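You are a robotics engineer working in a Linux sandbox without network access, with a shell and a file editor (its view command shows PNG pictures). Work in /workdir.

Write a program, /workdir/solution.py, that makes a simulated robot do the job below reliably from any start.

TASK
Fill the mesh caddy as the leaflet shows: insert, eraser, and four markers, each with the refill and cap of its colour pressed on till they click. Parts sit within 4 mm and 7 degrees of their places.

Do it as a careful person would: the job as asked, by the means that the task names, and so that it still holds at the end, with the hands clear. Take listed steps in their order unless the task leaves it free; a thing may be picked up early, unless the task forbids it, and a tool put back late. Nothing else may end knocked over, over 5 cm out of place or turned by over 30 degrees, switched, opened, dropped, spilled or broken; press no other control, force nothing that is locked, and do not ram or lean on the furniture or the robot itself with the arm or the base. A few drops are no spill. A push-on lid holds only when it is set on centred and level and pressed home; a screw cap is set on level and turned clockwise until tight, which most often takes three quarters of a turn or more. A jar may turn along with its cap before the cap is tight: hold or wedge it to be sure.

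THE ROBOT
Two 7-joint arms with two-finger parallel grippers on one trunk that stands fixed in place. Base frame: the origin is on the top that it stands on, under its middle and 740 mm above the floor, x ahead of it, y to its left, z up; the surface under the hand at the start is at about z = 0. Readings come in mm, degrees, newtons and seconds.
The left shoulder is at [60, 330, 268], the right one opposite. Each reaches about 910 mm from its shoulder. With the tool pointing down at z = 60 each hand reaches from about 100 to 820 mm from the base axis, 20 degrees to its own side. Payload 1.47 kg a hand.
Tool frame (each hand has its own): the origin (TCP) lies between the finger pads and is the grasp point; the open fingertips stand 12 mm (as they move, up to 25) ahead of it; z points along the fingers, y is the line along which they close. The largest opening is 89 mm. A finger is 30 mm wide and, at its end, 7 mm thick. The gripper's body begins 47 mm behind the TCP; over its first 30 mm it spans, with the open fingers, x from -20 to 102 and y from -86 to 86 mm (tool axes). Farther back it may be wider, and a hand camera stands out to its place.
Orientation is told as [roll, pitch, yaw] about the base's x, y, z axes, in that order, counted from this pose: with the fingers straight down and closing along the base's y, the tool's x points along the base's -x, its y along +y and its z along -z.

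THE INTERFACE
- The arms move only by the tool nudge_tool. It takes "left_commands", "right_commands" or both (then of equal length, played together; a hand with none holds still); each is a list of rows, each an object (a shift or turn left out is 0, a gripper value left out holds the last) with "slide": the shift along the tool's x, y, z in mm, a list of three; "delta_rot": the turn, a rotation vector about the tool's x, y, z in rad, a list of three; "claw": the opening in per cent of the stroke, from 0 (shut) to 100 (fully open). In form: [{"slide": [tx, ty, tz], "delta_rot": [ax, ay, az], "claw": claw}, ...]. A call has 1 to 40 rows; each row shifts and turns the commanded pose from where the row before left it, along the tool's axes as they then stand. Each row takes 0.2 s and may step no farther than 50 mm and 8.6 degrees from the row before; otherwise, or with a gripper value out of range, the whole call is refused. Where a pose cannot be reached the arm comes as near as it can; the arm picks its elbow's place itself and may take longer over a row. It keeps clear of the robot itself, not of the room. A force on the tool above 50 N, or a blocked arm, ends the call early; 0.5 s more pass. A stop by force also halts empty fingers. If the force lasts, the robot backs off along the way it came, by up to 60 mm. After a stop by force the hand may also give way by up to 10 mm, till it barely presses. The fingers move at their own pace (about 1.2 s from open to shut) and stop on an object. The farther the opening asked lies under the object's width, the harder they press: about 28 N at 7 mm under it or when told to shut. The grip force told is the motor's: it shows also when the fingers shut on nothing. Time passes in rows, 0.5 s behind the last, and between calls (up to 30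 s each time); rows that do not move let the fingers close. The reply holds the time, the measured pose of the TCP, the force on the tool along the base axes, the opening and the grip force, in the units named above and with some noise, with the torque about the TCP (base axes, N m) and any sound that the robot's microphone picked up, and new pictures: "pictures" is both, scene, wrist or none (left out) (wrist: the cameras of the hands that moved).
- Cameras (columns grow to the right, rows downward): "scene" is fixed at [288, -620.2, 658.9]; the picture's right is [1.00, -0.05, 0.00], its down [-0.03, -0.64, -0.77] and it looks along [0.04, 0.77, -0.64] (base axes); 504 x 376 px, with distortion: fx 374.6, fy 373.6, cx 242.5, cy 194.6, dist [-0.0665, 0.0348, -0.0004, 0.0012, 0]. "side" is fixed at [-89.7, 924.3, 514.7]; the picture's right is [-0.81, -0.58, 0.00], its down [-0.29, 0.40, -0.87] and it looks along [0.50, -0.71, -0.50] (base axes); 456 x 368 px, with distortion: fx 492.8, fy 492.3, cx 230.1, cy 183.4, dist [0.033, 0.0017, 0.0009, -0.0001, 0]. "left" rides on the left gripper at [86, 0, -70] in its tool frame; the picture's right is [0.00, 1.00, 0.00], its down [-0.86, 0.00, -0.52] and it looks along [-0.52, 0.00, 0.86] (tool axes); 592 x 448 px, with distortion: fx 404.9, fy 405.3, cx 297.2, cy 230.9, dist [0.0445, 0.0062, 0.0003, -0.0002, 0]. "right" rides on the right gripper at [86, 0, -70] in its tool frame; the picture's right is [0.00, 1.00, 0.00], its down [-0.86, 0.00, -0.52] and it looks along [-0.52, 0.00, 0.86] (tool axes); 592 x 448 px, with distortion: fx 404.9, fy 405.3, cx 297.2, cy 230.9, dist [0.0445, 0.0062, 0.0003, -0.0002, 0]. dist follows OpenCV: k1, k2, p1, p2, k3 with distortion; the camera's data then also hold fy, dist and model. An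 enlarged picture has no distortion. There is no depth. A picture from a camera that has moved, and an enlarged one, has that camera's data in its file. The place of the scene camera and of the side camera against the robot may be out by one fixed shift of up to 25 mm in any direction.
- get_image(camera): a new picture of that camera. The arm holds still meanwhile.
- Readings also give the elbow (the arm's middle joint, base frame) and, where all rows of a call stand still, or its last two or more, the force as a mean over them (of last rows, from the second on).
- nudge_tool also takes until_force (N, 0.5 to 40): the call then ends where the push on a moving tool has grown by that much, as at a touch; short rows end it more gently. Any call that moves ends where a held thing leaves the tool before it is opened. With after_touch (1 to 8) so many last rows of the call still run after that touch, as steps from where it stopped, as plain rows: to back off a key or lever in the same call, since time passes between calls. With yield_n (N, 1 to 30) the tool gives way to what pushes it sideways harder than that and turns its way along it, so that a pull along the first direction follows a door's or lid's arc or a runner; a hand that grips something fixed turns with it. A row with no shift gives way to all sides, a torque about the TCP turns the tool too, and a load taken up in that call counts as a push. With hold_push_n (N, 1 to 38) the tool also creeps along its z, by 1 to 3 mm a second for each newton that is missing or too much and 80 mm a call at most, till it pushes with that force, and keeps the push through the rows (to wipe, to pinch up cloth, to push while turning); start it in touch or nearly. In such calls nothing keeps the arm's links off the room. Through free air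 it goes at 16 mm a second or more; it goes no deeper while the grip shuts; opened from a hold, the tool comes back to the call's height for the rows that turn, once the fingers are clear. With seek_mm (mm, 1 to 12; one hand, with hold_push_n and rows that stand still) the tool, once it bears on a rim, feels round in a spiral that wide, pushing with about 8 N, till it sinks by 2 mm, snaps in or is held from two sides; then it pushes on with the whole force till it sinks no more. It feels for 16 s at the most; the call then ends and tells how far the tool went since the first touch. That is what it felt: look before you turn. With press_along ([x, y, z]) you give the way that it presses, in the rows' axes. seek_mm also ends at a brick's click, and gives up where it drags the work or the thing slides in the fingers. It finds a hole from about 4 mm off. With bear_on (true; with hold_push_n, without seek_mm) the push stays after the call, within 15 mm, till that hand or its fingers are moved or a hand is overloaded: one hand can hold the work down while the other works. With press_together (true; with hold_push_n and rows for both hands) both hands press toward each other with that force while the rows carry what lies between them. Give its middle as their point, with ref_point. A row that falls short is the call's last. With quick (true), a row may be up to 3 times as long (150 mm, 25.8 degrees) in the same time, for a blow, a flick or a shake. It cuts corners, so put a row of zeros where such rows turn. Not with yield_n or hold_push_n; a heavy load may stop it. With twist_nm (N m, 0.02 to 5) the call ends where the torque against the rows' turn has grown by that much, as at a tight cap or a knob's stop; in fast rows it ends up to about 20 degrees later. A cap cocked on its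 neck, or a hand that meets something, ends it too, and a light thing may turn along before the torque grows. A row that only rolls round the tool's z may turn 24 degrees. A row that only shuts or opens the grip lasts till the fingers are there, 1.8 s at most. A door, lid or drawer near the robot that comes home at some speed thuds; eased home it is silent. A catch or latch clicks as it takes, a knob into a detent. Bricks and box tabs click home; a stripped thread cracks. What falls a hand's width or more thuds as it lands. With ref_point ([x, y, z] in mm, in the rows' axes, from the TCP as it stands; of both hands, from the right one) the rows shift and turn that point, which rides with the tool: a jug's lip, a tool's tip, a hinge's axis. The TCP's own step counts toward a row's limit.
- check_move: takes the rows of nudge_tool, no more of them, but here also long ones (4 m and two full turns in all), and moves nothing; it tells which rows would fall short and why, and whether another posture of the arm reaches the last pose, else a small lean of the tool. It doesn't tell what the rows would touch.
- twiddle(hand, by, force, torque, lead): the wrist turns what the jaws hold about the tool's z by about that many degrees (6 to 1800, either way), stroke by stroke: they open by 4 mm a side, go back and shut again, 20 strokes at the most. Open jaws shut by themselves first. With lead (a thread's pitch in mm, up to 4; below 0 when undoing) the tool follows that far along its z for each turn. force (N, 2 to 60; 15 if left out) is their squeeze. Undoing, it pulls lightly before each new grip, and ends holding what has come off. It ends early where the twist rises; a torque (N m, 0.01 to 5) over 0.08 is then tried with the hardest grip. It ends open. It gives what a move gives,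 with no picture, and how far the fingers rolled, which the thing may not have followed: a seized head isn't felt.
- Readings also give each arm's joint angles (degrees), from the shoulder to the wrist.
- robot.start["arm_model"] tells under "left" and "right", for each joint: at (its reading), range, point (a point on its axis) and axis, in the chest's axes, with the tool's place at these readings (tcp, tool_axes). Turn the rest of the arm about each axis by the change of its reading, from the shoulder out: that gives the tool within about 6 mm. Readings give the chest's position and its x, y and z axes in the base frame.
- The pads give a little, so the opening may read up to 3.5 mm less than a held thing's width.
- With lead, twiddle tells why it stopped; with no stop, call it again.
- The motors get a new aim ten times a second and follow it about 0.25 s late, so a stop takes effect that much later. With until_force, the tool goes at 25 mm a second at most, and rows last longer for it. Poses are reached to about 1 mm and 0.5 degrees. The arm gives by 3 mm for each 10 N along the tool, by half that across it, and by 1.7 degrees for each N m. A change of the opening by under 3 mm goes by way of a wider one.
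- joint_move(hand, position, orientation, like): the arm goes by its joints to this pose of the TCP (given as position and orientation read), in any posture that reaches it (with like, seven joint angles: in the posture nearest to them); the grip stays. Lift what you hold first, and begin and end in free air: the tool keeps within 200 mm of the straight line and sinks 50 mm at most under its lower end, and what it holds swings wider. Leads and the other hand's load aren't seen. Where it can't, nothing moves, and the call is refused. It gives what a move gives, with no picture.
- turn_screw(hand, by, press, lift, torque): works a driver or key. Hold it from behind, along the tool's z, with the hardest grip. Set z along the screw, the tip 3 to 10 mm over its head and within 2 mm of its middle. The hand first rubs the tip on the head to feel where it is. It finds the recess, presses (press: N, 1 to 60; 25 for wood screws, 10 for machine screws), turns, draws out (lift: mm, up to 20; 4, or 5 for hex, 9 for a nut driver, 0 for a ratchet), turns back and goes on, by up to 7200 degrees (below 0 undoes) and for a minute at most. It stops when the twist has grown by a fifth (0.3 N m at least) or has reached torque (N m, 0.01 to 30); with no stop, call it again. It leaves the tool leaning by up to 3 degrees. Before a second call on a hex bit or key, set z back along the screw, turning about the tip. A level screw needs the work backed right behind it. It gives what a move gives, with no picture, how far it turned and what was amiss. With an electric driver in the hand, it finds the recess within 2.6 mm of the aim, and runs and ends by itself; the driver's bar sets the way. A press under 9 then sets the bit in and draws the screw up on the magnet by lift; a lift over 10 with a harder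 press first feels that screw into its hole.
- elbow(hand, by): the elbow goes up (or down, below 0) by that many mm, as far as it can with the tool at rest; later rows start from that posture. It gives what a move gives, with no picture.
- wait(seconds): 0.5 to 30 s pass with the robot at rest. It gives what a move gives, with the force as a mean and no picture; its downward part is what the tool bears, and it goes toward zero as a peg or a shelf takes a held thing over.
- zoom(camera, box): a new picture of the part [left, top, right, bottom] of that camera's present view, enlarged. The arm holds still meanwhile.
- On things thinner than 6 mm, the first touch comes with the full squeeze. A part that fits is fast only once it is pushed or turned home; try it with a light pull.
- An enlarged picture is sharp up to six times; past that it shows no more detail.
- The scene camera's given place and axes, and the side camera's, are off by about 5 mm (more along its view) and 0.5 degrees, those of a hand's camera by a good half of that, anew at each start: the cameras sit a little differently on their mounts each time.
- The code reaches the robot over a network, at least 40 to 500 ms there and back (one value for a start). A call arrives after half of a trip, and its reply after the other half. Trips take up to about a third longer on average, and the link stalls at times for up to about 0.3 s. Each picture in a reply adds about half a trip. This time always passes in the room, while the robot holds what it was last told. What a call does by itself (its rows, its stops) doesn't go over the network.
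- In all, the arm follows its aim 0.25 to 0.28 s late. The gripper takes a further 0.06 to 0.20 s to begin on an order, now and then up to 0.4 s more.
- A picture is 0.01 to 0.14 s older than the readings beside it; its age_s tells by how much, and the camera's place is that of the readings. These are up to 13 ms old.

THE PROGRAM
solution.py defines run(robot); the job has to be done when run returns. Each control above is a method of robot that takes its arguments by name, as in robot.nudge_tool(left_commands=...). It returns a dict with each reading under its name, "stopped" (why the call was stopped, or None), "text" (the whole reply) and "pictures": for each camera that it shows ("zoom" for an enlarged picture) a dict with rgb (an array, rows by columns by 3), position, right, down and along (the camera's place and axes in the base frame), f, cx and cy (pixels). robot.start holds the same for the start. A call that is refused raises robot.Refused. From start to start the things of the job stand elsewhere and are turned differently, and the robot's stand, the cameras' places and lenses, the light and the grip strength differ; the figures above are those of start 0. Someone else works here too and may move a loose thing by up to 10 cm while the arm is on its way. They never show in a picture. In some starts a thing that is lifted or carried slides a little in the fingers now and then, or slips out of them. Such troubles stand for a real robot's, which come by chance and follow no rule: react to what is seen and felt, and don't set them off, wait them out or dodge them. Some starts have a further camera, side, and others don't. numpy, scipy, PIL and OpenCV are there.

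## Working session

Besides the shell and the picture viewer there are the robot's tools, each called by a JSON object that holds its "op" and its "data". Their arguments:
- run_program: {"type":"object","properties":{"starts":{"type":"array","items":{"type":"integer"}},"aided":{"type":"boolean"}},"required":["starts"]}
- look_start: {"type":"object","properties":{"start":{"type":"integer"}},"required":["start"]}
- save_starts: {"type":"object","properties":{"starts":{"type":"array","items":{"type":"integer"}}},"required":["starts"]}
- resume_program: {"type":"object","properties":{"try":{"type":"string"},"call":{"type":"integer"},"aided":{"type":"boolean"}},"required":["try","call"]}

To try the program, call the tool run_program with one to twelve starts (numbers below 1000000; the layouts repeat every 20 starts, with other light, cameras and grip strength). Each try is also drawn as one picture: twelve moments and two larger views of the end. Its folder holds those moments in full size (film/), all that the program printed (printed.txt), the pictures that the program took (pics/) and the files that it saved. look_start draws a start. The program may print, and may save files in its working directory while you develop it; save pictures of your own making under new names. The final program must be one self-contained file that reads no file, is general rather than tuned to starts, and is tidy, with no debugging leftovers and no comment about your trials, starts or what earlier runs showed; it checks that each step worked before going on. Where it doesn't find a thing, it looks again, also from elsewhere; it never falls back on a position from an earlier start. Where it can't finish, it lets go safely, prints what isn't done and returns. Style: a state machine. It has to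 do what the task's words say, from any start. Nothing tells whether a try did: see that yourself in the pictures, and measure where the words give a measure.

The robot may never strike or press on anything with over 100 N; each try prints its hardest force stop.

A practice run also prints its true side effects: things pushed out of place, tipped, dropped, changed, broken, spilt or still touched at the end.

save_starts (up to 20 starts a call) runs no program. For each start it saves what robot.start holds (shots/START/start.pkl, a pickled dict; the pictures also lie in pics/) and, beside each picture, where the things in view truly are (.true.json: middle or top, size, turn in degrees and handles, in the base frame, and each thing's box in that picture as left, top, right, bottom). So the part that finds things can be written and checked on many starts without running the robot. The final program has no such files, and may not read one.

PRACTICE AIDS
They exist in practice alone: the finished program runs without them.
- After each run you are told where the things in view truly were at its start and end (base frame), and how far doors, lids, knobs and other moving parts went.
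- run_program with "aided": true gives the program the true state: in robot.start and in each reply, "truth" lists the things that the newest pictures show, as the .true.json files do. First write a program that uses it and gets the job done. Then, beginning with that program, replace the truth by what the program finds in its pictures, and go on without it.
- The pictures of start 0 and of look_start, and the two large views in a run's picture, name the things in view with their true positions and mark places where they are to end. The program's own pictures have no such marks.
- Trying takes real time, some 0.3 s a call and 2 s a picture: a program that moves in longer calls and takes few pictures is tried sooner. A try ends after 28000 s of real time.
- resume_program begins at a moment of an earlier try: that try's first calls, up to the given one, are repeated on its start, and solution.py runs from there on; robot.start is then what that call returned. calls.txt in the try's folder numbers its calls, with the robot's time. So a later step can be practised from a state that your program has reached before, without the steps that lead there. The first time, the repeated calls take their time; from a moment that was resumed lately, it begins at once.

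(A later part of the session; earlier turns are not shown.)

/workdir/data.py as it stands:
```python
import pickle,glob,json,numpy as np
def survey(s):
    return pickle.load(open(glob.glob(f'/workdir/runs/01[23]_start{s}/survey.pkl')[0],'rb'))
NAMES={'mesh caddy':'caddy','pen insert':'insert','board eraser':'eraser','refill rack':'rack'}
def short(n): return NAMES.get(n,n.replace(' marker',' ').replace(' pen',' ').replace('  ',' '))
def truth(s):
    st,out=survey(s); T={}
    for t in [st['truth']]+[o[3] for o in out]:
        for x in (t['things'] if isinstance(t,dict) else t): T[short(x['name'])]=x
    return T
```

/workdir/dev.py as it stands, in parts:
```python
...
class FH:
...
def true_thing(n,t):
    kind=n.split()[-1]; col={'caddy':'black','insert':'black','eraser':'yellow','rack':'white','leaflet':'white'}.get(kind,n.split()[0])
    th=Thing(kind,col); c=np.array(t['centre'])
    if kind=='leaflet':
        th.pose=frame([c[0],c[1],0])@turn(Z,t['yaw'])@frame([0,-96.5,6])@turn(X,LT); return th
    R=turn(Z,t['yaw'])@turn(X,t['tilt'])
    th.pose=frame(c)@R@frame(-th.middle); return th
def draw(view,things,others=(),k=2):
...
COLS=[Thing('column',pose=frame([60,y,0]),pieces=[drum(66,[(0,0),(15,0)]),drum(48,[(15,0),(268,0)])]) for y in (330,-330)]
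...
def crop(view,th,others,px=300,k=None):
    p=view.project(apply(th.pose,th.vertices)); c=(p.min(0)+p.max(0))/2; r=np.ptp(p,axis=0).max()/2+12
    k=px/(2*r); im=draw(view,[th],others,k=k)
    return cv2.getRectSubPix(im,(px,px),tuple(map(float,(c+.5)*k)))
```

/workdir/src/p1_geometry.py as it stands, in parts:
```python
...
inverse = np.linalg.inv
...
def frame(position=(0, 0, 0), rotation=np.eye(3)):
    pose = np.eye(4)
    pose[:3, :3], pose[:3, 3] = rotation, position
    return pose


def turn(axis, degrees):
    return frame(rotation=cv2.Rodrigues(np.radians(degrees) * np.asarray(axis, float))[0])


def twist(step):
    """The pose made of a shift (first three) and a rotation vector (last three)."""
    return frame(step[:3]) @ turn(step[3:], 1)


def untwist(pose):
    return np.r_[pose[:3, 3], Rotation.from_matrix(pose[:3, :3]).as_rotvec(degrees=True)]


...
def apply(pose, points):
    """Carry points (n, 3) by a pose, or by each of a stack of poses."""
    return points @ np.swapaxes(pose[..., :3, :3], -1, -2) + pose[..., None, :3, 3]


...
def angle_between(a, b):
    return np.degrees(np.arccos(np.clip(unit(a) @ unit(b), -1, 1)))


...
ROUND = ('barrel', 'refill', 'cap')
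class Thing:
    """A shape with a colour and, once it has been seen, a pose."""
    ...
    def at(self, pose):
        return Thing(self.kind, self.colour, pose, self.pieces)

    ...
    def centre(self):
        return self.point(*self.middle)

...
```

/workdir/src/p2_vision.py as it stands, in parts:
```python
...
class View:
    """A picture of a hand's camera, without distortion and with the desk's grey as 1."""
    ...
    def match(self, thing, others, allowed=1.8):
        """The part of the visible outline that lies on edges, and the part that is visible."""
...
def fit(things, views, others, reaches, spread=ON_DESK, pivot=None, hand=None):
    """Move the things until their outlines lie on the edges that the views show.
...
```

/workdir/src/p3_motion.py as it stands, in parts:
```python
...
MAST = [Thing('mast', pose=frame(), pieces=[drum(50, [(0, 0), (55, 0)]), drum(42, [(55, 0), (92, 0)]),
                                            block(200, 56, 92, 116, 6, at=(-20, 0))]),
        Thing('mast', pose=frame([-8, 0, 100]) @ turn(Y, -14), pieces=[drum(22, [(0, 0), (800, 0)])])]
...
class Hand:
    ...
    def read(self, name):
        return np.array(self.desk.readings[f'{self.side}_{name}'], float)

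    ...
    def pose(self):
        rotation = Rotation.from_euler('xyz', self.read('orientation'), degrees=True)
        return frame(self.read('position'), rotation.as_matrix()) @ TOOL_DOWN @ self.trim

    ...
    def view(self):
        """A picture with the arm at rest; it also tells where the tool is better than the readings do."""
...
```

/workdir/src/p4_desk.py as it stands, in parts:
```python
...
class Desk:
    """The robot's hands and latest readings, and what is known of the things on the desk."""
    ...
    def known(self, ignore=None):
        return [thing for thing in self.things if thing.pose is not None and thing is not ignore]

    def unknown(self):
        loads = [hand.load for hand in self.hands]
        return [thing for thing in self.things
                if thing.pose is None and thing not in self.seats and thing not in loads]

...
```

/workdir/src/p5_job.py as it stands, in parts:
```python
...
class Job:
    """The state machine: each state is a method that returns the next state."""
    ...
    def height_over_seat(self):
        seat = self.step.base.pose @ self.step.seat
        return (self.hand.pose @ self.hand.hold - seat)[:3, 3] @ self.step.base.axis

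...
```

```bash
        return self.press if resting else self.lift

    def lift(self):
        self.hand.withdraw()
        self.check_grip()
        return self.carry

    def carry(self):
        hand, step = self.hand, self.step
        hand.other.park()
        hand.travel(self.plan_seating(hand, step, hand.hold))
        self.check_grip()
        self.landing = inverse(step.base.pose) @ hand.path[-1] @ hand.hold
        self.sight()
        self.come_down(hand.path[1] + 0.5 * (hand.path[0] - hand.path[1]))
        self.sight()
        self.come_down(hand.path[1])
        return self.align

    def sight(self):
        """See how the part sits in the fingers and where its base is, and lay the path anew."""
        hand, step = self.hand, self.step
        self.check_grip()
        view = self.desk.look(hand)
        self.desk.refine_hold(view)
        self.desk.refine(step.base, [view], IN_SOCKET if step.base.kind in ROUND else NEARLY_STILL)
        hand.path = self.paths_to_seat(step, hand.hold, self.landing[None])[0]
        if np.isinf(hand.crowding(hand.path[None], gripper_around(step.part), margin=-0.5)[0]):
            raise Trouble(f'there is too little room to seat the {step.part.name} as it is held')

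    def align(self):
        """Bring the part exactly over its seat."""
        hand, part = self.hand, self.step.part
        self.sight()
        sideways = unit(hand.aim[:3, 1] * [1, 1, 0])
        offset = np.dot(SEARCH[self.misses], [np.cross(sideways, Z), sideways])
        hand.path = frame(HANDLING[part.kind].play * offset) @ hand.path
        hand.slide(hand.path[1], 5)
        ends = np.outer([-1, 1], [0 if part.kind in ROUND else part.size[0] / 2, 0, 0])
        hand.settle(apply(hand.hold, ends))
        return self.lower

    def lower(self):
        """Feel the part into its seat."""
        hand, part = self.hand, self.step.part
        handling, (_, near, work) = HANDLING[part.kind], hand.path
        way = work - near
        inside = near + way * min((handling.entry + HOVER - handling.inside) / np.linalg.norm(way), 1)
        self.desk.sounds.clear()
        if hand.slide(inside, 1, guard=3):
            hand.slide(work, 2, guard=3)
        self.check_grip()
        if hand.aim[2, 3] > inside[2, 3] + 2:
            hand.slide(near, 5)
            self.misses += 1
            if self.misses == len(SEARCH):
                self.misses = 0
                raise Trouble(f'the {part.name} does not go into the {self.step.base.name}')
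            return self.align
        reaches_seat = self.landing[2, 3] < self.step.seat[2, 3] + 1
        return self.press if part.kind in CLICKING and reaches_seat else self.release

    def press(self):
        """Push the part down by small steps, and straight, until it clicks."""
        hand, down = self.hand, -self.step.base.axis
        for _ in range(25):
            self.clicked = any(word in sound for sound in self.desk.sounds for word in ('snap', 'click'))
            if self.clicked or -hand.read('ft_force') @ down > HARDEST_PUSH or self.height_over_seat() < -5:
                break
            drift = (hand.aim - hand.pose)[:3, 3]
            hand.slide(frame(down) @ hand.aim, lead=0.7 * (drift - down * (drift @ down)))
        hand.slide(frame(down * (down @ (hand.pose - hand.aim)[:3, 3])) @ hand.aim, 2)
        return self.release

    def release(self):
        hand, step = self.hand, self.step
        hand.open_to(HANDLING[step.part.kind].width + FINGER_ROOM)
        hand.load = None
        self.desk.seat(step.part, step.base, step.seat)
        hand.slide(frame(LIFT * step.base.axis) @ hand.aim, 5)
        return self.inspect

    def inspect(self):
        """See whether the part sits as it should."""
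        hand, step = self.hand, self.step
        part, view = step.part, self.desk.look(hand)
        hand.withdraw()
        if self.desk.refine(part, [view], JUST_SEATED).support < FOUND and not self.clicked:
            self.desk.unseat(part)
            raise Trouble(f'the {part.name} is not in the {step.base.name}')
        error = untwist(inverse(step.seat) @ self.desk.seats[part][1])
        if not (self.clicked if part.kind in CLICKING else error[2] < 3 and np.abs(error[3:]).max() < 5):
            raise Trouble(f'the {part.name} is not home in the {step.base.name}')
        self.desk.seat(part, step.base, step.seat)
        self.done.add(part)
        self.setbacks = 0
        return self.choose

    def recover(self):
        """Get clear of the work and find out what the setback has left behind."""
        hand = self.hand
        if hand:
            if hand.load and not self.holds_part():
                hand.load = None
            if not hand.load:
                hand.open_to(HANDLING[self.step.part.kind].width + FINGER_ROOM)
            hand.withdraw()
        if self.desk.missing():
            return self.survey
        return self.carry if hand and hand.load else self.choose

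    def finish(self):
        for hand in self.desk.hands:
            hand.park()
        print('The caddy is filled.')

    def give_up(self):
        left = [step.part.name for stage in self.stages for step in stage if step.part not in self.done]
        print(f'Not done: {", ".join(left)}.')


def run(robot):
    Job(robot).run()
E
python3 - <<'E'
p='/workdir/src/p2_vision.py'; s=open(p).read()
s=s.replace("""TINTED, FOUND = 0.35, 0.6
# How far a fit may move a thing along and about the axes: on the desk, and not at all.
ON_DESK = np.array([30, 30, 0.01, 0.01, 0.01, 30])
""","""TINTED = 0.35
# The parts of an outline that have to lie on edges in a picture.
LOST, FOUND, SURE = 0.45, 0.6, 0.8
# How far a fit may move a thing along and about the axes.
ON_DESK = np.array([30, 30, 0.01, 0.01, 0.01, 30])
NEARLY_STILL = np.array([2, 2, 0.01, 0.01, 0.01, 2])
IN_SOCKET = np.array([2, 2, 0.01, 1.5, 1.5, 0.01])
JUST_SEATED = np.array([2, 2, 2, 2, 2, 1])
""")
s=s.replace('''def distinct(thing, poses, scores, count):
    """The numbers of the best poses that differ from each other."""''','''def distinct(thing, poses, scores, count, apart=None):
    """The numbers of the best poses that differ from each other."""
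    apart = apart or 0.2 * thing.size.max()''')
s=s.replace("axis=-1).max(1) > 0.2 * thing.size.max()]","axis=-1).max(1) > apart]")
open(p,'w').write(s)
p='/workdir/src/p3_motion.py'; s=open(p).read()
s=s.replace("""    near = frame(rise) @ works
""","""    near = works.copy()
    near[:, :3, 3] += rise
""")
s=s.replace('''    def slide(self, target, step=25, guard=None):
        """Move straight to the target; False if a touch of `guard` newtons ended the move."""
        rows, options = rows_between(self.aim, target, step), {'until_force': guard} if guard else {}
''','''    def slide(self, target, step=25, guard=None, lead=(0, 0, 0)):
        """Move straight to the target; False if a touch of `guard` newtons ended the move.

        `lead` is added to the order to make up for the arm's giving way.
        """
        rows = rows_between(self.aim, frame(lead) @ target, step)
        options = {'until_force': guard} if guard else {}
''')
open(p,'w').write(s)
E
cat > build.sh <<'E'
#!/bin/sh
cd /workdir; cat src/p1_geometry.py src/p2_vision.py src/p3_motion.py src/p4_desk.py src/p5_job.py "$@" > solution.py; python3 -m py_compile solution.py
E
sed -i "s/for _f in ('p1_geometry','p2_vision','p3_motion')/for _f in ('p1_geometry','p2_vision','p3_motion','p4_desk','p5_job')/" dev.py
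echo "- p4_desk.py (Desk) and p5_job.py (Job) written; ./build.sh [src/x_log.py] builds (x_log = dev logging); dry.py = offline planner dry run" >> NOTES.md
cat > dry.py <<'E'
exec(open('/workdir/dev.py').read())
class FR:
    class Refused(Exception): pass
def lean_of(T,axis): return round(np.degrees(np.arctan2(T[:3,0]@axis,-T[:3,2]@axis)))
for s in map(int,sys.argv[1:]):
    st,out=survey(s); T=truth(s); r=FR(); r.start=st; job=Job(r); d=job.desk
    for t in d.things:
        if t.name in T: t.pose=true_thing(t.name,T[t.name]).pose
        else: print('no truth',t.name)
    msg=[]; t0=time.time()
    while True:
        steps=job.open_steps()
        if not steps: break
        for step in steps:
            w=job.best_way(step)
            if w: break
            msg.append('!'+step.part.name)
        if w:
            h,pl=w; hold=inverse(pl[0].path[-1])@step.part.pose
            se=job.plan_seating(h,step,hold)
            drop=(inverse(step.base.pose@step.seat)@se[0].path[-1]@hold)[2,3] if se else -1
            msg.append(f"{step.part.name[:3]}{step.part.kind[0].upper()}:{h.side[0]}{lean_of(pl[0].path[-1],step.part.axis)}/{pl[0].cost:.0f}/{se[0].cost if se else -1:.0f}"+(f"^{drop:.0f}" if abs(drop)>.5 else ''))
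        d.seat(step.part,step.base,step.seat); job.done.add(step.part)
    print(s,f'{time.time()-t0:.0f}s',' '.join(msg),flush=True)
E
./build.sh; OMP_NUM_THREADS=1 python3 dry.py 0 2
```

```text
0 30s insI:r-15/13/29^4 greB:l-40/25/17 bluB:r-60/14/24 redB:l-40/24/18 blaB:l-50/22/18 greR:r0/12/18 bluR:r0/12/20 redR:r0/11/20 blaR:r0/11/19 greC:r-15/13/19 bluC:r0/11/21 redC:r0/11/21 blaC:r0/10/19 eraE:l0/14/27^8
2 29s insI:r-30/13/25^2 blaB:l-40/17/17 redB:l-40/16/21 bluB:l-40/13/21 greB:l-40/17/21 greR:r0/15/18 bluR:r0/15/20 redR:r0/13/20 blaR:r0/14/20 greC:l0/12/18 bluC:l0/11/20 redC:r0/12/21 blaC:r-30/29/24 eraE:l0/11/27^8
```

```bash
cd /workdir && export OMP_NUM_THREADS=1; (python3 dry.py 1 3 4 5 6 7 8 9 10 > /tmp/d1.txt 2>&1 & python3 dry.py 11 12 13 14 15 16 17 18 19 > /tmp/d2.txt 2>&1; wait); cat /tmp/d1.txt /tmp/d2.txt
```

```text
1 38s insI:r-30/13/27^2 blaB:l-40/18/17 redB:l-40/19/20 !green barrel bluB:l-40/16/21 !green barrel greR:l0/15/18 bluR:r-15/19/21 redR:l0/12/20 blaR:r-15/16/21 greC:r0/13/20 bluC:l0/14/21 redC:l0/12/21 blaC:l0/13/19 eraE:l-30/16/31^8
3 35s insI:r-30/13/26^2 blaB:l-50/19/17 redB:l-30/19/21 bluB:l-40/14/21 greB:r-40/13/18 greR:r0/15/18 bluR:r0/15/20 redR:r0/13/21 blaR:r0/14/20 greC:l0/11/18 bluC:l0/12/20 redC:l0/12/20 blaC:r-30/16/24 eraE:l0/11/27^8
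4 30s insI:r-15/11/29^4 blaB:l-40/19/17 redB:l-60/23/22 bluB:l-50/14/21 greB:l-40/22/21 greR:r0/15/18 bluR:r0/15/20 redR:r0/12/20 blaR:r0/13/20 greC:r-15/18/18 bluC:r0/14/21 redC:r-15/14/22 blaC:l0/10/19 eraE:l0/11/26^8
5 32s insI:r0/10/29^4 greB:l-30/22/17 bluB:l-40/21/21 redB:l-30/20/21 blaB:l-60/28/23 blaR:r0/14/18 redR:r0/12/20 bluR:r0/12/19 greR:r0/11/18 blaC:l0/13/19 redC:r0/10/20 bluC:l0/11/21 greC:r0/10/19 eraE:l0/30/30^8
6 30s insI:r0/12/29^4 greB:l-40/25/18 bluB:r-50/12/18 redB:l-30/19/21 blaB:l-40/17/21 blaR:r0/15/18 redR:r0/13/19 bluR:r0/13/19 greR:r0/13/18 blaC:r-30/18/18 redC:l0/11/21 bluC:r-15/14/21 greC:r0/12/19 eraE:l0/20/29^8
7 29s insI:r0/13/30^4 blaB:l-40/20/17 redB:l-30/17/20 bluB:l-50/15/19 greB:l-60/27/20 greR:r0/13/18 bluR:r0/13/20 redR:r0/11/20 blaR:r0/12/19 greC:r-15/14/18 bluC:l0/15/21 redC:l0/10/21 blaC:r0/10/20 eraE:l0/24/26^8
8 30s insI:r-30/13/28^2 blaB:r-60/17/18 redB:l-40/19/19 bluB:l-40/12/19 greB:l-40/15/19 blaR:r0/15/19 redR:r0/14/21 bluR:r0/13/21 greR:r0/13/20 blaC:l0/10/20 redC:r0/15/22 bluC:l0/10/21 greC:r0/14/20 eraE:l0/12/29^8
9 31s insI:r-15/11/30^4 greB:r-40/13/16 bluB:l-50/16/20 redB:l-60/17/24 blaB:l-50/17/24 greR:r0/15/17 bluR:r0/14/20 redR:r0/14/20 blaR:r0/14/20 greC:r-15/16/19 bluC:l0/11/20 redC:l0/10/20 blaC:l0/11/19 eraE:l0/15/27^8
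10 25s insI:r0/11/29^4 blaB:r-40/14/16 redB:l-40/25/21 bluB:r-60/12/19 greB:l-40/23/21 greR:r0/14/17 bluR:r0/13/19 redR:r0/12/19 blaR:r0/13/18 greC:r-15/12/17 bluC:r0/10/20 redC:r0/15/20 blaC:r-30/13/21 eraE:l0/14/28^8
11 32s insI:r0/11/31^4 blaB:l-40/14/17 redB:l-30/16/18 bluB:l-60/15/22 greB:l-40/14/19 blaR:r0/16/19 redR:r0/15/21 bluR:r-15/13/20 greR:r0/14/20 blaC:r-30/12/19 redC:r-30/18/25 bluC:r0/11/22 greC:l0/10/18 eraE:r-15/14/29^8
12 33s insI:l15/15/29^4 blaB:l-50/17/18 redB:l-40/27/19 bluB:l-60/17/20 greB:l-50/34/19 blaR:r-15/16/16 redR:r-15/14/19 bluR:r-15/14/19 greR:r-15/13/19 blaC:r0/11/18 redC:r0/11/21 bluC:r0/10/21 greC:l0/13/19 eraE:l0/14/34^7
13 33s insI:r0/13/32^4 blaB:l-40/16/17 redB:r-60/13/19 bluB:r-50/13/18 greB:r-50/16/21 greR:r-30/19/17 blaR:r-30/16/18 bluR:r-15/18/21 redR:l0/13/21 greC:r0/11/19 blaC:r0/13/19 bluC:r0/11/22 redC:l-30/37/27 eraE:l0/12/29^8
14 34s insI:r-15/11/28^4 blaB:l-60/20/20 redB:l-40/25/21 bluB:r-40/14/18 greB:l-40/21/21 greR:r0/14/17 bluR:r-15/14/19 redR:r0/12/19 blaR:r0/13/18 greC:l0/11/19 bluC:r-15/15/21 redC:r0/10/20 blaC:r-30/12/22 eraE:l0/11/27^8
15 30s insI:r0/12/29^4 blaB:l-60/25/18 redB:l-40/20/20 bluB:l-40/15/21 greB:r-40/13/18 blaR:r-15/16/17 redR:r-15/14/18 bluR:r-15/14/18 greR:r-15/13/17 blaC:r0/26/17 redC:l-15/11/22 bluC:r0/11/20 greC:r-30/14/19 eraE:l-15/14/29^8
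16 34s insI:r-30/11/27^2 greB:l-40/13/18 bluB:r-60/15/18 redB:l-40/15/19 blaB:l-40/13/19 blaR:r-15/17/18 redR:r-15/19/21 bluR:r-15/13/23 greR:r-15/15/25 blaC:r-30/15/18 redC:l0/11/20 bluC:r-30/16/26 greC:r-15/11/26 eraE:r-15/12/35^8
17 32s insI:r-30/14/26^2 greB:l-40/20/17 bluB:r-60/15/20 redB:l-40/18/21 blaB:l-60/20/21 blaR:r0/14/18 redR:r0/14/19 bluR:r0/12/19 greR:r0/12/18 blaC:r0/12/18 redC:l0/11/21 bluC:r0/11/20 greC:r0/12/19 eraE:r0/12/30^8
18 31s insI:r-15/11/28^4 greB:l-40/28/18 bluB:r-60/16/19 redB:l-40/25/19 blaB:l-40/18/19 blaR:r0/15/17 redR:r0/14/19 bluR:r0/13/19 greR:r0/13/18 blaC:r-30/13/19 redC:r0/11/20 bluC:r0/12/20 greC:r0/13/19 eraE:l0/17/32^8
19 25s insI:r0/16/30^4 greB:l-40/31/17 bluB:l-50/17/19 redB:l-40/19/19 blaB:l-60/21/20 greR:r0/15/18 bluR:r0/16/20 redR:r0/13/20 blaR:r0/14/19 greC:l0/10/17 bluC:r-15/14/22 redC:l0/11/20 blaC:l0/12/19 eraE:l0/20/26^8
```

```bash
cd /workdir && cat > src/x_log.py <<'E'


# ---- dev logging (never in the final file)
import time, pickle, traceback
_L = open('log.txt', 'w'); _truth = {}; _views = []; _T0 = time.time()
_NAMES = {'mesh caddy': 'caddy', 'pen insert': 'insert', 'board eraser': 'eraser', 'refill rack': 'rack'}
def _short(n): return _NAMES.get(n, n.replace(' marker', ' ').replace(' pen', ' ').replace('  ', ' '))
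def log(*a): print(*a, file=_L, flush=True)
def _r(v, n=1): return str(np.round(np.asarray(v, float), n).tolist()).replace(' ', '')
def _err(th):
    t = _truth.get(th.name)
    if t is None or th.pose is None: return ''
    e = th.centre - t['centre']
    if th.kind in ROUND: extra = f"tilt {angle_between(th.axis, Z):.1f}/{t['tilt']}"
    else: extra = f"yaw {(np.degrees(np.arctan2(th.pose[1,0], th.pose[0,0])) - t['yaw'] + 90) % 180 - 90:.1f} tilt {t['tilt']}"
    return f'ERR{_r(e)} {extra}'
class _Robot:
    def __init__(s, robot): s._r = robot; s.n = 0; s.start = robot.start; s.Refused = robot.Refused; s.pic = 0
    def __getattr__(s, name):
        def f(**k):
            try: r = getattr(s._r, name)(**k)
            except s.Refused as e: log('    REFUSED', name, str(e)[:200]); raise
            s.n += 1
            if name == 'zoom':
                _truth.clear(); _truth.update({_short(t['name']): t for t in r.get('truth') or []}); s.pic += 1
            if r.get('stopped') or r.get('heard'): log(f'    #{s.n} {name} t={r.get("clock")} stopped={str(r.get("stopped"))[:110]} heard={r.get("heard")}')
            if 'would fall short' in r['text'] or 'out of reach' in r['text']: log('    TEXT', r['text'][-300:].replace('\n', ' '))
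            return r
        return f
def _wrap(cls, name, after):
    f = getattr(cls, name)
    def g(self, *a, **k):
        r = f(self, *a, **k); after(self, r, *a, **k); return r
    setattr(cls, name, g)
def _save(hand, view):
    d = hand.desk
    _views.append(dict(n=d.robot.pic, call=d.robot.n, side=hand.side, reported=view.reported, mount=hand.mount, opening=hand.opening, focal=view.focal, centre=view.centre,
                       hold=hand.hold if hand.load else None, load=hand.load and hand.load.name, things={t.name: t.pose for t in d.known()}, truth=dict(_truth),
                       png=cv2.imencode('.png', np.clip(view.rgb * 120, 0, 255).astype(np.uint8))[1]))
_wrap(Hand, 'view', _save)
_wrap(Desk, 'refine', lambda s, m, th, v, sp: log(f'    v{s.robot.pic} refine {th.name} {_r(m, 2)} {_r(th.centre) if th.pose is not None else None} {_err(th)}'))
_f = Desk.refine_hold
def _rh(s, view):
    h0 = view.hand.hold; e0 = _err(view.load); r = _f(s, view)
    log(f'    v{s.robot.pic} hold {r:.2f} change {_r(untwist(view.hand.hold @ inverse(h0))[[0, 2, 4]])} before {e0} after {_err(view.load)}'); return r
Desk.refine_hold = _rh
_wrap(Desk, 'calibrate', lambda s, r, h: log(f'    mount {h.side} {_r(untwist(h.mount), 2)} {_err(s.insert)}'))
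_wrap(Desk, 'search', lambda s, r, v, n: log('    search', len(v), 'unknown', [t.name for t in s.unknown()]))
_wrap(Desk, 'review', lambda s, r, v: r and log(f'    v{s.robot.pic} gone', [t.name for t in r]))
_wrap(Hand, 'settle', lambda s, r, p: log(f'    settle {_r((apply(s.aim, p) - apply(s.pose, p))[0])}'))
def _state(name):
    f = getattr(Job, name)
    def g(self):
        h = self.hand; d = self.desk
        info = f"{self.step.part.name} {h.side} w={h.opening} F={_r(h.read('ft_force'))}" if h else ''
        if name in ('lower', 'press', 'release') and h.load: info += f' over={self.height_over_seat():.1f} misses={self.misses}'
        if name in ('lift', 'align') and h.load: a = h.hold[:3, 2]; info += f' lean={np.degrees(np.arctan2(a[0], -a[2])):.0f}'
        log(f"#{d.robot.n} t={d.readings['clock']} r={time.time() - _T0:.0f} {name} {info}")
        try: return f(self)
        except Trouble as e: log('  TROUBLE', e); raise
    setattr(Job, name, g)
for _n in ('survey', 'choose', 'calibrate', 'approach', 'examine', 'grip', 'lift', 'carry', 'align', 'lower', 'press', 'release', 'inspect', 'recover', 'finish', 'give_up'):
    if hasattr(Job, _n): _state(_n)
def run(robot):
    try: Job(_Robot(robot)).run()
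    except Exception: log(traceback.format_exc()); print('CRASH', traceback.format_exc()[-400:])
    pickle.dump(_views, open('views.pkl', 'wb'))
E
./build.sh src/x_log.py
```

```text
(no output)
```

{"op": "run_program", "data": {"starts": [0], "aided": true}}

```text
start 0: the program ran to its end; ended at 380 s after 219 calls; force stops 0; side effects: none; picture: runs/014_start0/film.png
truly, at the start (base frame, mm): mesh caddy middle [378.0, 79.0, 22.0], turned 40.0 degrees; pen insert middle [274.0, -200.0, 26.0], turned 177.0 degrees; board eraser middle [378.0, 556.0, 16.0], turned 22.0 degrees; black marker barrel middle [359.0, 315.0, 10.0], turned 102.0 degrees; red marker barrel middle [304.0, 459.0, 10.0], turned 106.0 degrees; blue marker barrel middle [294.0, 234.0, 10.0], turned 67.0 degrees; green marker barrel middle [266.0, 378.0, 10.0], turned 87.0 degrees; black refill middle [451.0, -144.0, 51.0], turned -85.0 degrees; black pen cap middle [222.0, 140.0, 23.0], turned 90.0 degrees; red refill middle [444.0, -60.0, 51.0], turned -85.0 degrees; red pen cap middle [237.0, 68.0, 23.0], turned -52.0 degrees; blue refill middle [455.0, -186.0, 51.0], turned -85.0 degrees; blue pen cap middle [388.0, -273.0, 23.0], turned -37.0 degrees; green refill middle [448.0, -102.0, 51.0], turned -85.0 degrees; green pen cap middle [126.0, 34.0, 23.0], turned -62.0 degrees; leaflet middle [614.0, 150.0, 133.0], turned -87.0 degrees
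truly, at the end (base frame, mm): mesh caddy middle [378.0, 79.0, 22.0], turned 40.0 degrees; pen insert middle [359.0, 104.0, 30.0], turned -140.0 degrees; board eraser middle [378.0, 556.0, 16.0], turned 22.0 degrees; black marker barrel middle [359.0, 315.0, 10.0], turned 102.0 degrees; red marker barrel middle [304.0, 459.0, 10.0], turned 106.0 degrees; blue marker barrel middle [294.0, 234.0, 10.0], turned 67.0 degrees; green marker barrel middle [266.0, 378.0, 10.0], turned 87.0 degrees; black refill middle [451.0, -144.0, 51.0], turned -85.0 degrees; black pen cap middle [222.0, 140.0, 23.0], turned 90.0 degrees; red refill middle [444.0, -60.0, 51.0], turned -85.0 degrees; red pen cap middle [237.0, 68.0, 23.0], turned -52.0 degrees; blue refill middle [455.0, -186.0, 51.0], turned -85.0 degrees; blue pen cap middle [388.0, -273.0, 23.0], turned -37.0 degrees; green refill middle [448.0, -102.0, 51.0], turned -85.0 degrees; green pen cap middle [126.0, 34.0, 23.0], turned -62.0 degrees; leaflet middle [614.0, 150.0, 133.0], turned -87.0 degrees
Setback: there is no way to take and seat the insert.
Setback: the blue barrel is not where it was.
Setback: the blue barrel is not where it was.
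Setback: the blue barrel is not where it was.
CRASH ~~~~~~~~~^^^^^^^^^^^^^^
  File "solution.py", line 165, in point
    return apply(self.pose, np.array([local], float))[0]
           ~~~~~^^^^^^^^^^^^^^^^^^^^^^^^^^^^^^^^^^^^^
  File "solution.py", line 57, in apply
    return points @ np.swapaxes(pose[..., :3, :3], -1, -2) + pose[..., None, :3, 3]
                                ~~~~^^^^^^^^^^^^^
TypeError: 'NoneType' object is not subscriptable
```

```bash
cd /workdir; cut -c1-230 runs/014_start0/log.txt | head -120
```

```text
#1 t=0.9 r=1 survey 
    search 6 unknown []
#21 t=31.8 r=31 choose 
#21 t=31.8 r=31 calibrate insert right w=88.7 F=[0.9,1.0,-0.2]
    v12 gone ['blue refill']
    mount right [2.32,0.22,5.02,-0.3,0.11,0.19] ERR[-0.4,-0.3,-0.0] yaw 0.1 tilt 0
#42 t=77.7 r=59 choose insert right w=88.7 F=[0.9,-0.3,-0.3]
  TROUBLE there is no way to take and seat the insert
#42 t=77.7 r=59 recover insert right w=88.7 F=[0.9,-0.3,-0.3]
#43 t=81.4 r=60 survey insert right w=56.2 F=[-0.2,0.1,0.8]
    search 6 unknown []
#62 t=112.3 r=80 choose insert right w=56.2 F=[-0.5,0.0,0.2]
#62 t=112.3 r=81 approach insert right w=56.2 F=[-0.5,0.0,0.2]
    v20 refine insert [0.99,1.0] [273.4,-200.4,26.0] ERR[-0.6,-0.4,-0.0] yaw -0.3 tilt 0
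#70 t=128.0 r=90 grip insert right w=56.2 F=[-0.7,-0.3,0.0]
    settle [-0.1,0.1,-0.4]
#79 t=142.0 r=97 lift insert right w=45.8 F=[0.7,-0.7,-0.8] lean=-15
#81 t=146.0 r=101 carry insert right w=45.8 F=[0.0,0.0,-0.5]
    v21 hold 0.85 change [-0.0,0.0,0.0] before ERR[0.0,-0.1,-0.4] yaw -0.2 tilt 0 after ERR[0.0,-0.1,-0.4] yaw -0.2 tilt 0
    v21 refine caddy [1.0,0.11] [383.9,83.4,22.0] ERR[5.9,4.4,-0.0] yaw 0.6 tilt 0
    v22 hold 0.84 change [-0.0,0.0,-0.0] before ERR[-0.8,0.4,0.3] yaw -0.2 tilt 0 after ERR[-0.8,0.4,0.3] yaw -0.2 tilt 0
    v22 refine caddy [0.97,0.25] [385.0,83.9,22.0] ERR[7.0,4.9,-0.0] yaw 0.5 tilt 0
#89 t=159.8 r=114 align insert right w=45.8 F=[0.5,-0.4,-0.2] lean=-15
    v23 hold 0.85 change [-0.0,0.0,-0.0] before ERR[-0.0,0.3,0.5] yaw -0.2 tilt 0 after ERR[-0.0,0.3,0.5] yaw -0.2 tilt 0
    v23 refine caddy [0.84,0.29] [383.2,81.2,22.0] ERR[5.2,2.2,0.0] yaw 0.5 tilt 0
    settle [0.3,-0.2,-0.8]
#98 t=170.1 r=124 lower insert right w=45.8 F=[-0.9,-0.3,-1.7] over=46.6 misses=0
    #99 nudge_tool t=173.0 stopped=stopped in row 10 (right hand): the force on the tool changed by as much as was asked; the commanded pose now  heard=None
#100 t=174.2 r=128 align insert right w=45.8 F=[-0.8,0.2,-1.3] lean=-15
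    v24 hold 0.85 change [-0.0,0.0,-0.0] before ERR[-0.3,-0.3,0.2] yaw 0.3 tilt 0 after ERR[-0.4,-0.3,0.2] yaw 0.3 tilt 0
    v24 refine caddy [0.87,0.29] [382.9,81.0,22.0] ERR[4.9,2.0,0.0] yaw 0.5 tilt 0
    settle [0.2,-0.2,-0.4]
#105 t=179.5 r=135 lower insert right w=45.8 F=[-0.1,0.3,-0.9] over=46.2 misses=1
    #106 nudge_tool t=182.1 stopped=stopped in row 9 (right hand): the force on the tool changed by as much as was asked; the commanded pose now l heard=None
#107 t=183.2 r=139 align insert right w=45.8 F=[-1.0,0.2,-0.4] lean=-15
    v25 hold 0.85 change [-0.0,0.0,0.0] before ERR[-0.1,-0.4,-0.0] yaw 0.3 tilt 0 after ERR[-0.2,-0.4,-0.1] yaw 0.3 tilt 0
    v25 refine caddy [0.85,0.29] [380.3,78.9,22.0] ERR[2.3,-0.1,0.0] yaw 0.5 tilt 0
    settle [1.2,0.1,-0.1]
#116 t=193.6 r=150 lower insert right w=45.8 F=[-0.6,0.5,-0.8] over=45.9 misses=2
#118 t=201.7 r=158 release insert right w=45.8 F=[0.2,-1.4,-0.5] over=1.5 misses=2
#120 t=205.5 r=160 inspect insert right w=56.2 F=[-0.4,0.1,0.2]
    v26 refine insert [1.0,1.0] [358.3,104.2,30.0] ERR[-0.7,0.2,0.0] yaw 0.3 tilt 0
#123 t=209.2 r=163 choose insert right w=56.2 F=[0.1,0.0,0.5]
#123 t=209.2 r=164 calibrate green barrel left w=88.8 F=[0.8,0.0,0.1]
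    v29 gone ['blue barrel']
    search 1 unknown ['blue barrel']
  TROUBLE the blue barrel is not where it was
#133 t=228.7 r=176 recover green barrel left w=88.8 F=[0.1,-0.3,-0.5]
#134 t=231.5 r=177 survey green barrel left w=31.5 F=[0.5,-0.2,-0.1]
    search 6 unknown []
#153 t=259.7 r=196 choose green barrel left w=31.5 F=[0.6,0.1,0.5]
#153 t=259.7 r=197 calibrate green barrel left w=31.5 F=[0.6,0.1,0.5]
    v38 gone ['blue barrel']
    search 1 unknown ['blue barrel']
  TROUBLE the blue barrel is not where it was
#164 t=281.5 r=211 recover green barrel left w=88.9 F=[0.1,0.5,0.4]
#165 t=284.4 r=212 survey green barrel left w=30.8 F=[-0.8,0.4,-0.2]
    search 6 unknown []
#184 t=313.8 r=234 choose green barrel left w=30.8 F=[0.1,0.0,0.5]
#184 t=313.8 r=236 calibrate green barrel left w=30.8 F=[0.1,0.0,0.5]
    v47 gone ['blue barrel']
    search 1 unknown []
  TROUBLE the blue barrel is not where it was
#195 t=336.8 r=250 recover green barrel left w=88.7 F=[-0.2,0.2,-0.7]
#196 t=339.3 r=251 choose green barrel left w=30.7 F=[-0.6,0.3,-1.4]
#196 t=339.3 r=253 calibrate green barrel left w=30.7 F=[-0.6,0.3,-1.4]
    v53 gone ['eraser', 'red barrel', 'green barrel']
    mount left [2.58,1.76,4.26,-0.21,0.12,-0.13] ERR[2.4,-0.0,-0.0] yaw 1.1 tilt 0
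#219 t=379.3 r=280 choose green barrel left w=88.8 F=[-0.6,-0.1,-0.2]
Traceback (most recent call last):
  File "solution.py", line 1581, in run
    try: Job(_Robot(robot)).run()
         ~~~~~~~~~~~~~~~~~~~~~~^^
  File "solution.py", line 1258, in run
    state = state()
  File "solution.py", line 1575, in g
    try: return f(self)
                ~^^^^^^
  File "solution.py", line 1338, in choose
    steps = self.open_steps()
  File "solution.py", line 1303, in open_steps
    side = sum(step.part.centre[1] for step in steps)
  File "solution.py", line 1303, in <genexpr>
    side = sum(step.part.centre[1] for step in steps)
               ^^^^^^^^^^^^^^^^
  File "solution.py", line 169, in centre
    return self.point(*self.middle)
           ~~~~~~~~~~^^^^^^^^^^^^^^
  File "solution.py", line 165, in point
    return apply(self.pose, np.array([local], float))[0]
           ~~~~~^^^^^^^^^^^^^^^^^^^^^^^^^^^^^^^^^^^^^
  File "solution.py", line 57, in apply
    return points @ np.swapaxes(pose[..., :3, :3], -1, -2) + pose[..., None, :3, 3]
                                ~~~~^^^^^^^^^^^^^
TypeError: 'NoneType' object is not subscriptable
```

```bash
cd /workdir && cat >> dev.py <<'E'
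import glob
KIND=lambda n:(n.split()[-1],{'caddy':'black','insert':'black','eraser':'yellow','rack':'white','leaflet':'white'}.get(n,n.split()[0]))
def logged(run):
    """views of a logged run: dict n -> View with .things (belief), .true, .rec"""
    out={}
    for r in pickle.load(open(glob.glob(f'/workdir/runs/{run}/views.pkl')[0],'rb')):
        h=FH(r['side']); h.mount=r['mount']; h.opening=r['opening']; h.calibrated=not np.allclose(h.mount,np.eye(4))
        if r['load']: h.load=Thing(*KIND(r['load'])); h.hold=r['hold']
        P=r['reported']; rgb=cv2.imdecode(r['png'],1)
        v=View(dict(position=P[:3,3],right=P[:3,0],down=P[:3,1],along=P[:3,2],f=r['focal'],cx=r['centre'][0],cy=r['centre'][1],rgb=rgb),h)
        v.rgb=rgb.astype(np.float32)/120; v.rec=r
        v.things={n:Thing(*KIND(n),p) for n,p in r['things'].items()}
        v.true={n:true_thing(n,t) for n,t in r['truth'].items() if 'box' not in n}
        out[r['n']]=v
    return out
def sheet(ims,cols,name='v/a.png'):
    ims=list(ims)
    while len(ims)%cols: ims.append(ims[0]*0)
    cv2.imwrite('/workdir/'+name,np.vstack([np.hstack(ims[i:i+cols]) for i in range(0,len(ims),cols)]))
E
cat > show.py <<'E'
exec(open('/workdir/dev.py').read())
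V=logged(sys.argv[1]); ims=[]; k=1 if len(sys.argv)>3 else 2
for n in map(int,sys.argv[2:]):
    v=V[n]; im=draw(v,list(v.things.values())+([v.load] if v.load else []),MAST+COLS,k=k); cv2.putText(im,str(n),(5,20),0,.7,(255,255,255),2); ims.append(im)
sheet(ims,min(2,len(ims)))
E
python3 show.py 014_start0 21 22 23 25
```

```text
(no output)
```

View /workdir/v/a.png

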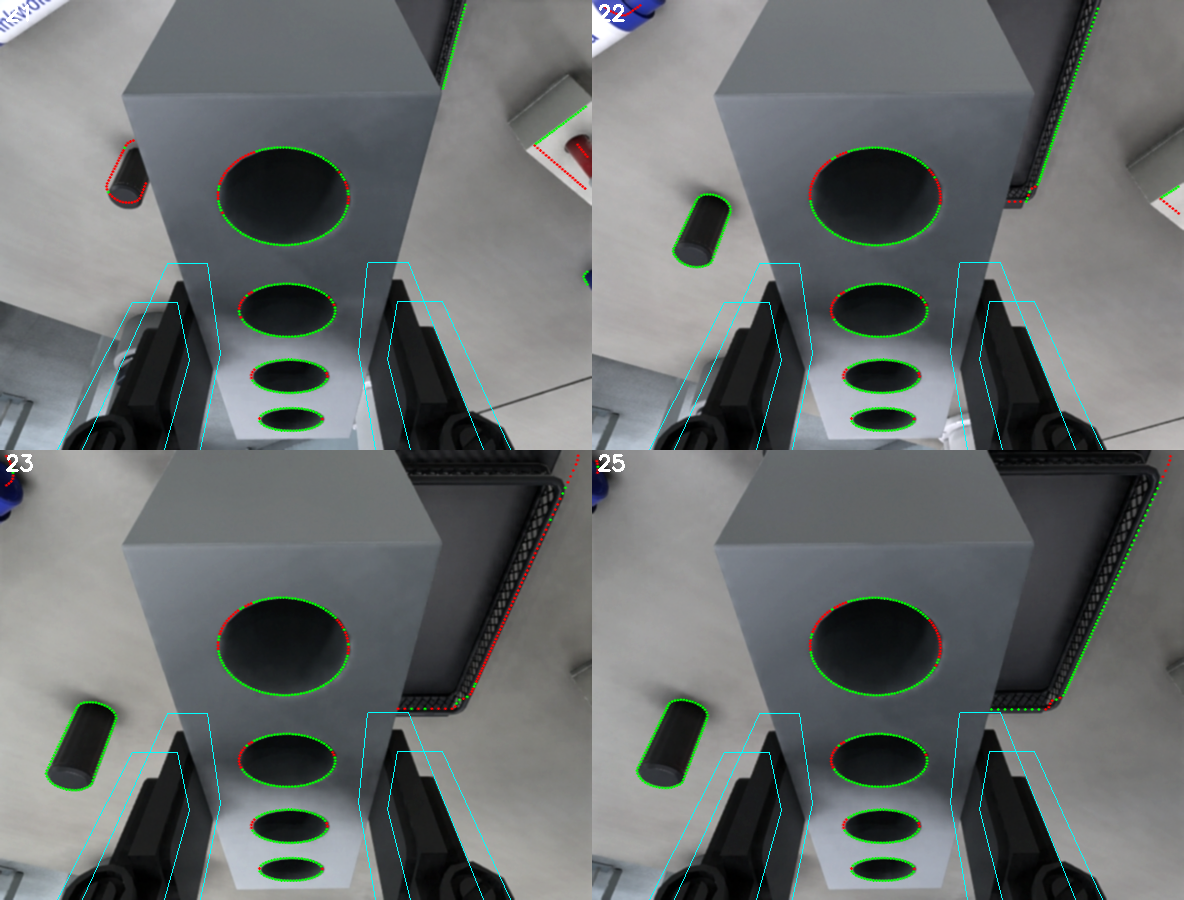

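```bash
cd /workdir && cat > /tmp/t4.py <<'E'
exec(open('/workdir/dev.py').read())
V=logged('014_start0'); M=pickle.load(open('mounts.pkl','rb'))
ims=[]
for side,ns in (('right',range(7,13)),('left',range(48,54))):
    h=FH(side); vs=[V[n] for n in ns]
    for v in vs: v.hand=h
    tr=vs[-1].things['insert']; tr=tr.at(tr.pose); oth=[t for n,t in vs[-1].things.items() if n!='insert']+MAST+COLS
    print(side,'start',tr.centre.round(1),'truth',vs[0].true['insert'].centre,'ref',np.round(untwist(M[0,side]) if np.shape(M[0,side])==(4,4) else M[0,side],2))
    for k in range(3):
        fit([tr],vs,oth,[16,10,6,4,3,3,3],hand=h)
        print(untwist(h.mount).round(2),tr.centre.round(2),np.degrees(np.arctan2(tr.pose[1,0],tr.pose[0,0])).round(2),[round(v.match(tr,oth,1.2).support,2) for v in vs])
    ims+=[crop(v,tr,oth,330) for v in vs]
sheet(ims,4)
E
python3 /tmp/t4.py
```

```text
right start [ 272.3 -204.3   26. ] truth [ 274. -200.   26.] ref [ 1.25  0.2   4.74 -0.24  0.27  0.43]
[ 2.32  0.22  5.02 -0.3   0.11  0.19] [ 273.56 -200.37   26.  ] -2.98 [np.float64(0.99), np.float64(0.98), np.float64(0.99), np.float64(1.0), np.float64(0.92), np.float64(1.0)]
[ 2.32  0.22  5.03 -0.3   0.11  0.19] [ 273.57 -200.38   26.  ] -2.98 [np.float64(0.99), np.float64(0.98), np.float64(0.99), np.float64(1.0), np.float64(0.92), np.float64(1.0)]
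[ 2.32  0.22  5.03 -0.3   0.11  0.19] [ 273.57 -200.38   25.99] -2.98 [np.float64(0.99), np.float64(0.98), np.float64(0.99), np.float64(1.0), np.float64(0.92), np.float64(1.0)]
left start [360.   98.9  30. ] truth [359. 104.  30.] ref [ 2.46  2.94  4.37 -0.15 -0.    0.26]
[ 2.58  1.76  4.26 -0.21  0.12 -0.13] [359.77 104.    30.  ] 40.66 [np.float64(1.0), np.float64(1.0), np.float64(1.0), np.float64(1.0), np.float64(0.93), np.float64(1.0)]
[ 2.58  1.76  4.27 -0.21  0.12 -0.13] [359.77 104.    30.  ] 40.66 [np.float64(1.0), np.float64(1.0), np.float64(1.0), np.float64(1.0), np.float64(0.93), np.float64(1.0)]
[ 2.58  1.76  4.27 -0.21  0.12 -0.13] [359.77 104.    30.  ] 40.66 [np.float64(1.0), np.float64(1.0), np.float64(1.0), np.float64(1.0), np.float64(0.93), np.float64(1.0)]
```

View /workdir/v/a.png

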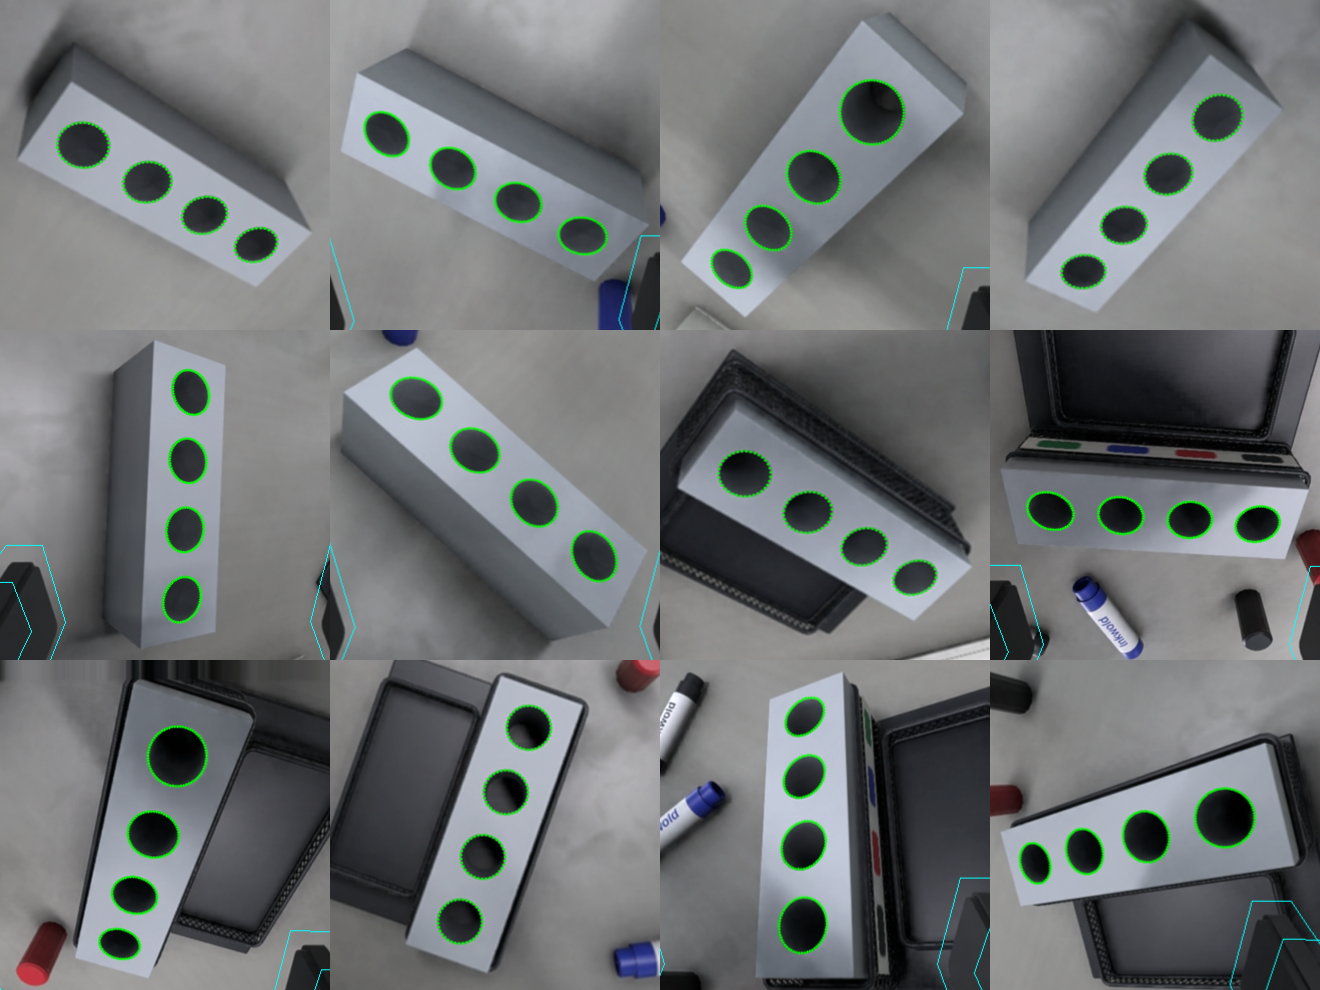

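```bash
cd /workdir && cat > /tmp/t5.py <<'E'
exec(open('/workdir/dev.py').read())
V=logged('014_start0')
h=FH('left'); h.mount=twist(np.array([2.58,1.76,4.27,-0.21,0.12,-0.13])); h.calibrated=True
vs=[V[n] for n in (27,28,29,36,37,38,45,46,47,48,49,50,51,52,53)]
for v in vs: v.hand=h
ins=Thing('insert','black',frame([359.77,104,4])@turn(Z,40.66))
cad=Thing('caddy','black',frame([378.3,79,0])@turn(Z,39.7))
oth=[ins]
for v in vs:
    t=cad.at(cad.pose); fit([t],[v],oth,[6,4,3,3]); print(v.rec['n'],untwist(inverse(cad.pose)@t.pose)[[0,1,5]].round(2),np.round(v.match(t,oth),2))
t=cad.at(cad.pose); fit([t],vs,oth,[6,4,3,3]); print(untwist(inverse(cad.pose)@t.pose).round(2), untwist(inverse(t.pose)@ins.pose).round(2))
sheet([crop(V[n],t,oth,640) for n in (48,49,51,53)],2)
E
python3 /tmp/t5.py
```

```text
27 [ 0.5  -1.68  1.37] [0.97 0.91]
28 [ 0.55 -0.77  1.03] [0.9  0.47]
29 [ 0.45 -0.84  0.82] [0.7  0.85]
36 [ 0.58 -1.61  1.39] [0.97 0.91]
37 [ 0.59 -0.95  1.07] [0.93 0.46]
38 [ 0.46 -0.65  1.15] [0.69 0.84]
45 [ 0.47 -1.6   1.36] [0.98 0.92]
46 [ 0.14 -0.66  1.08] [0.81 0.55]
47 [ 1.07 -0.93  0.98] [0.68 0.88]
48 [ 1.38 -0.83  0.98] [0.67 0.9 ]
49 [ 1.29 -0.3   1.44] [0.69 0.19]
50 [ 0.56 -1.31  1.18] [0.87 0.83]
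51 [ 0.93 -1.42  1.01] [0.97 0.9 ]
52 [ 0.39 -0.63  1.12] [0.93 0.56]
53 [ 0.99 -1.35  1.24] [0.86 0.79]
[ 0.63 -1.15 -0.    0.    0.    1.25] [ 1.78 32.19  4.   -0.   -0.   -0.29]
```

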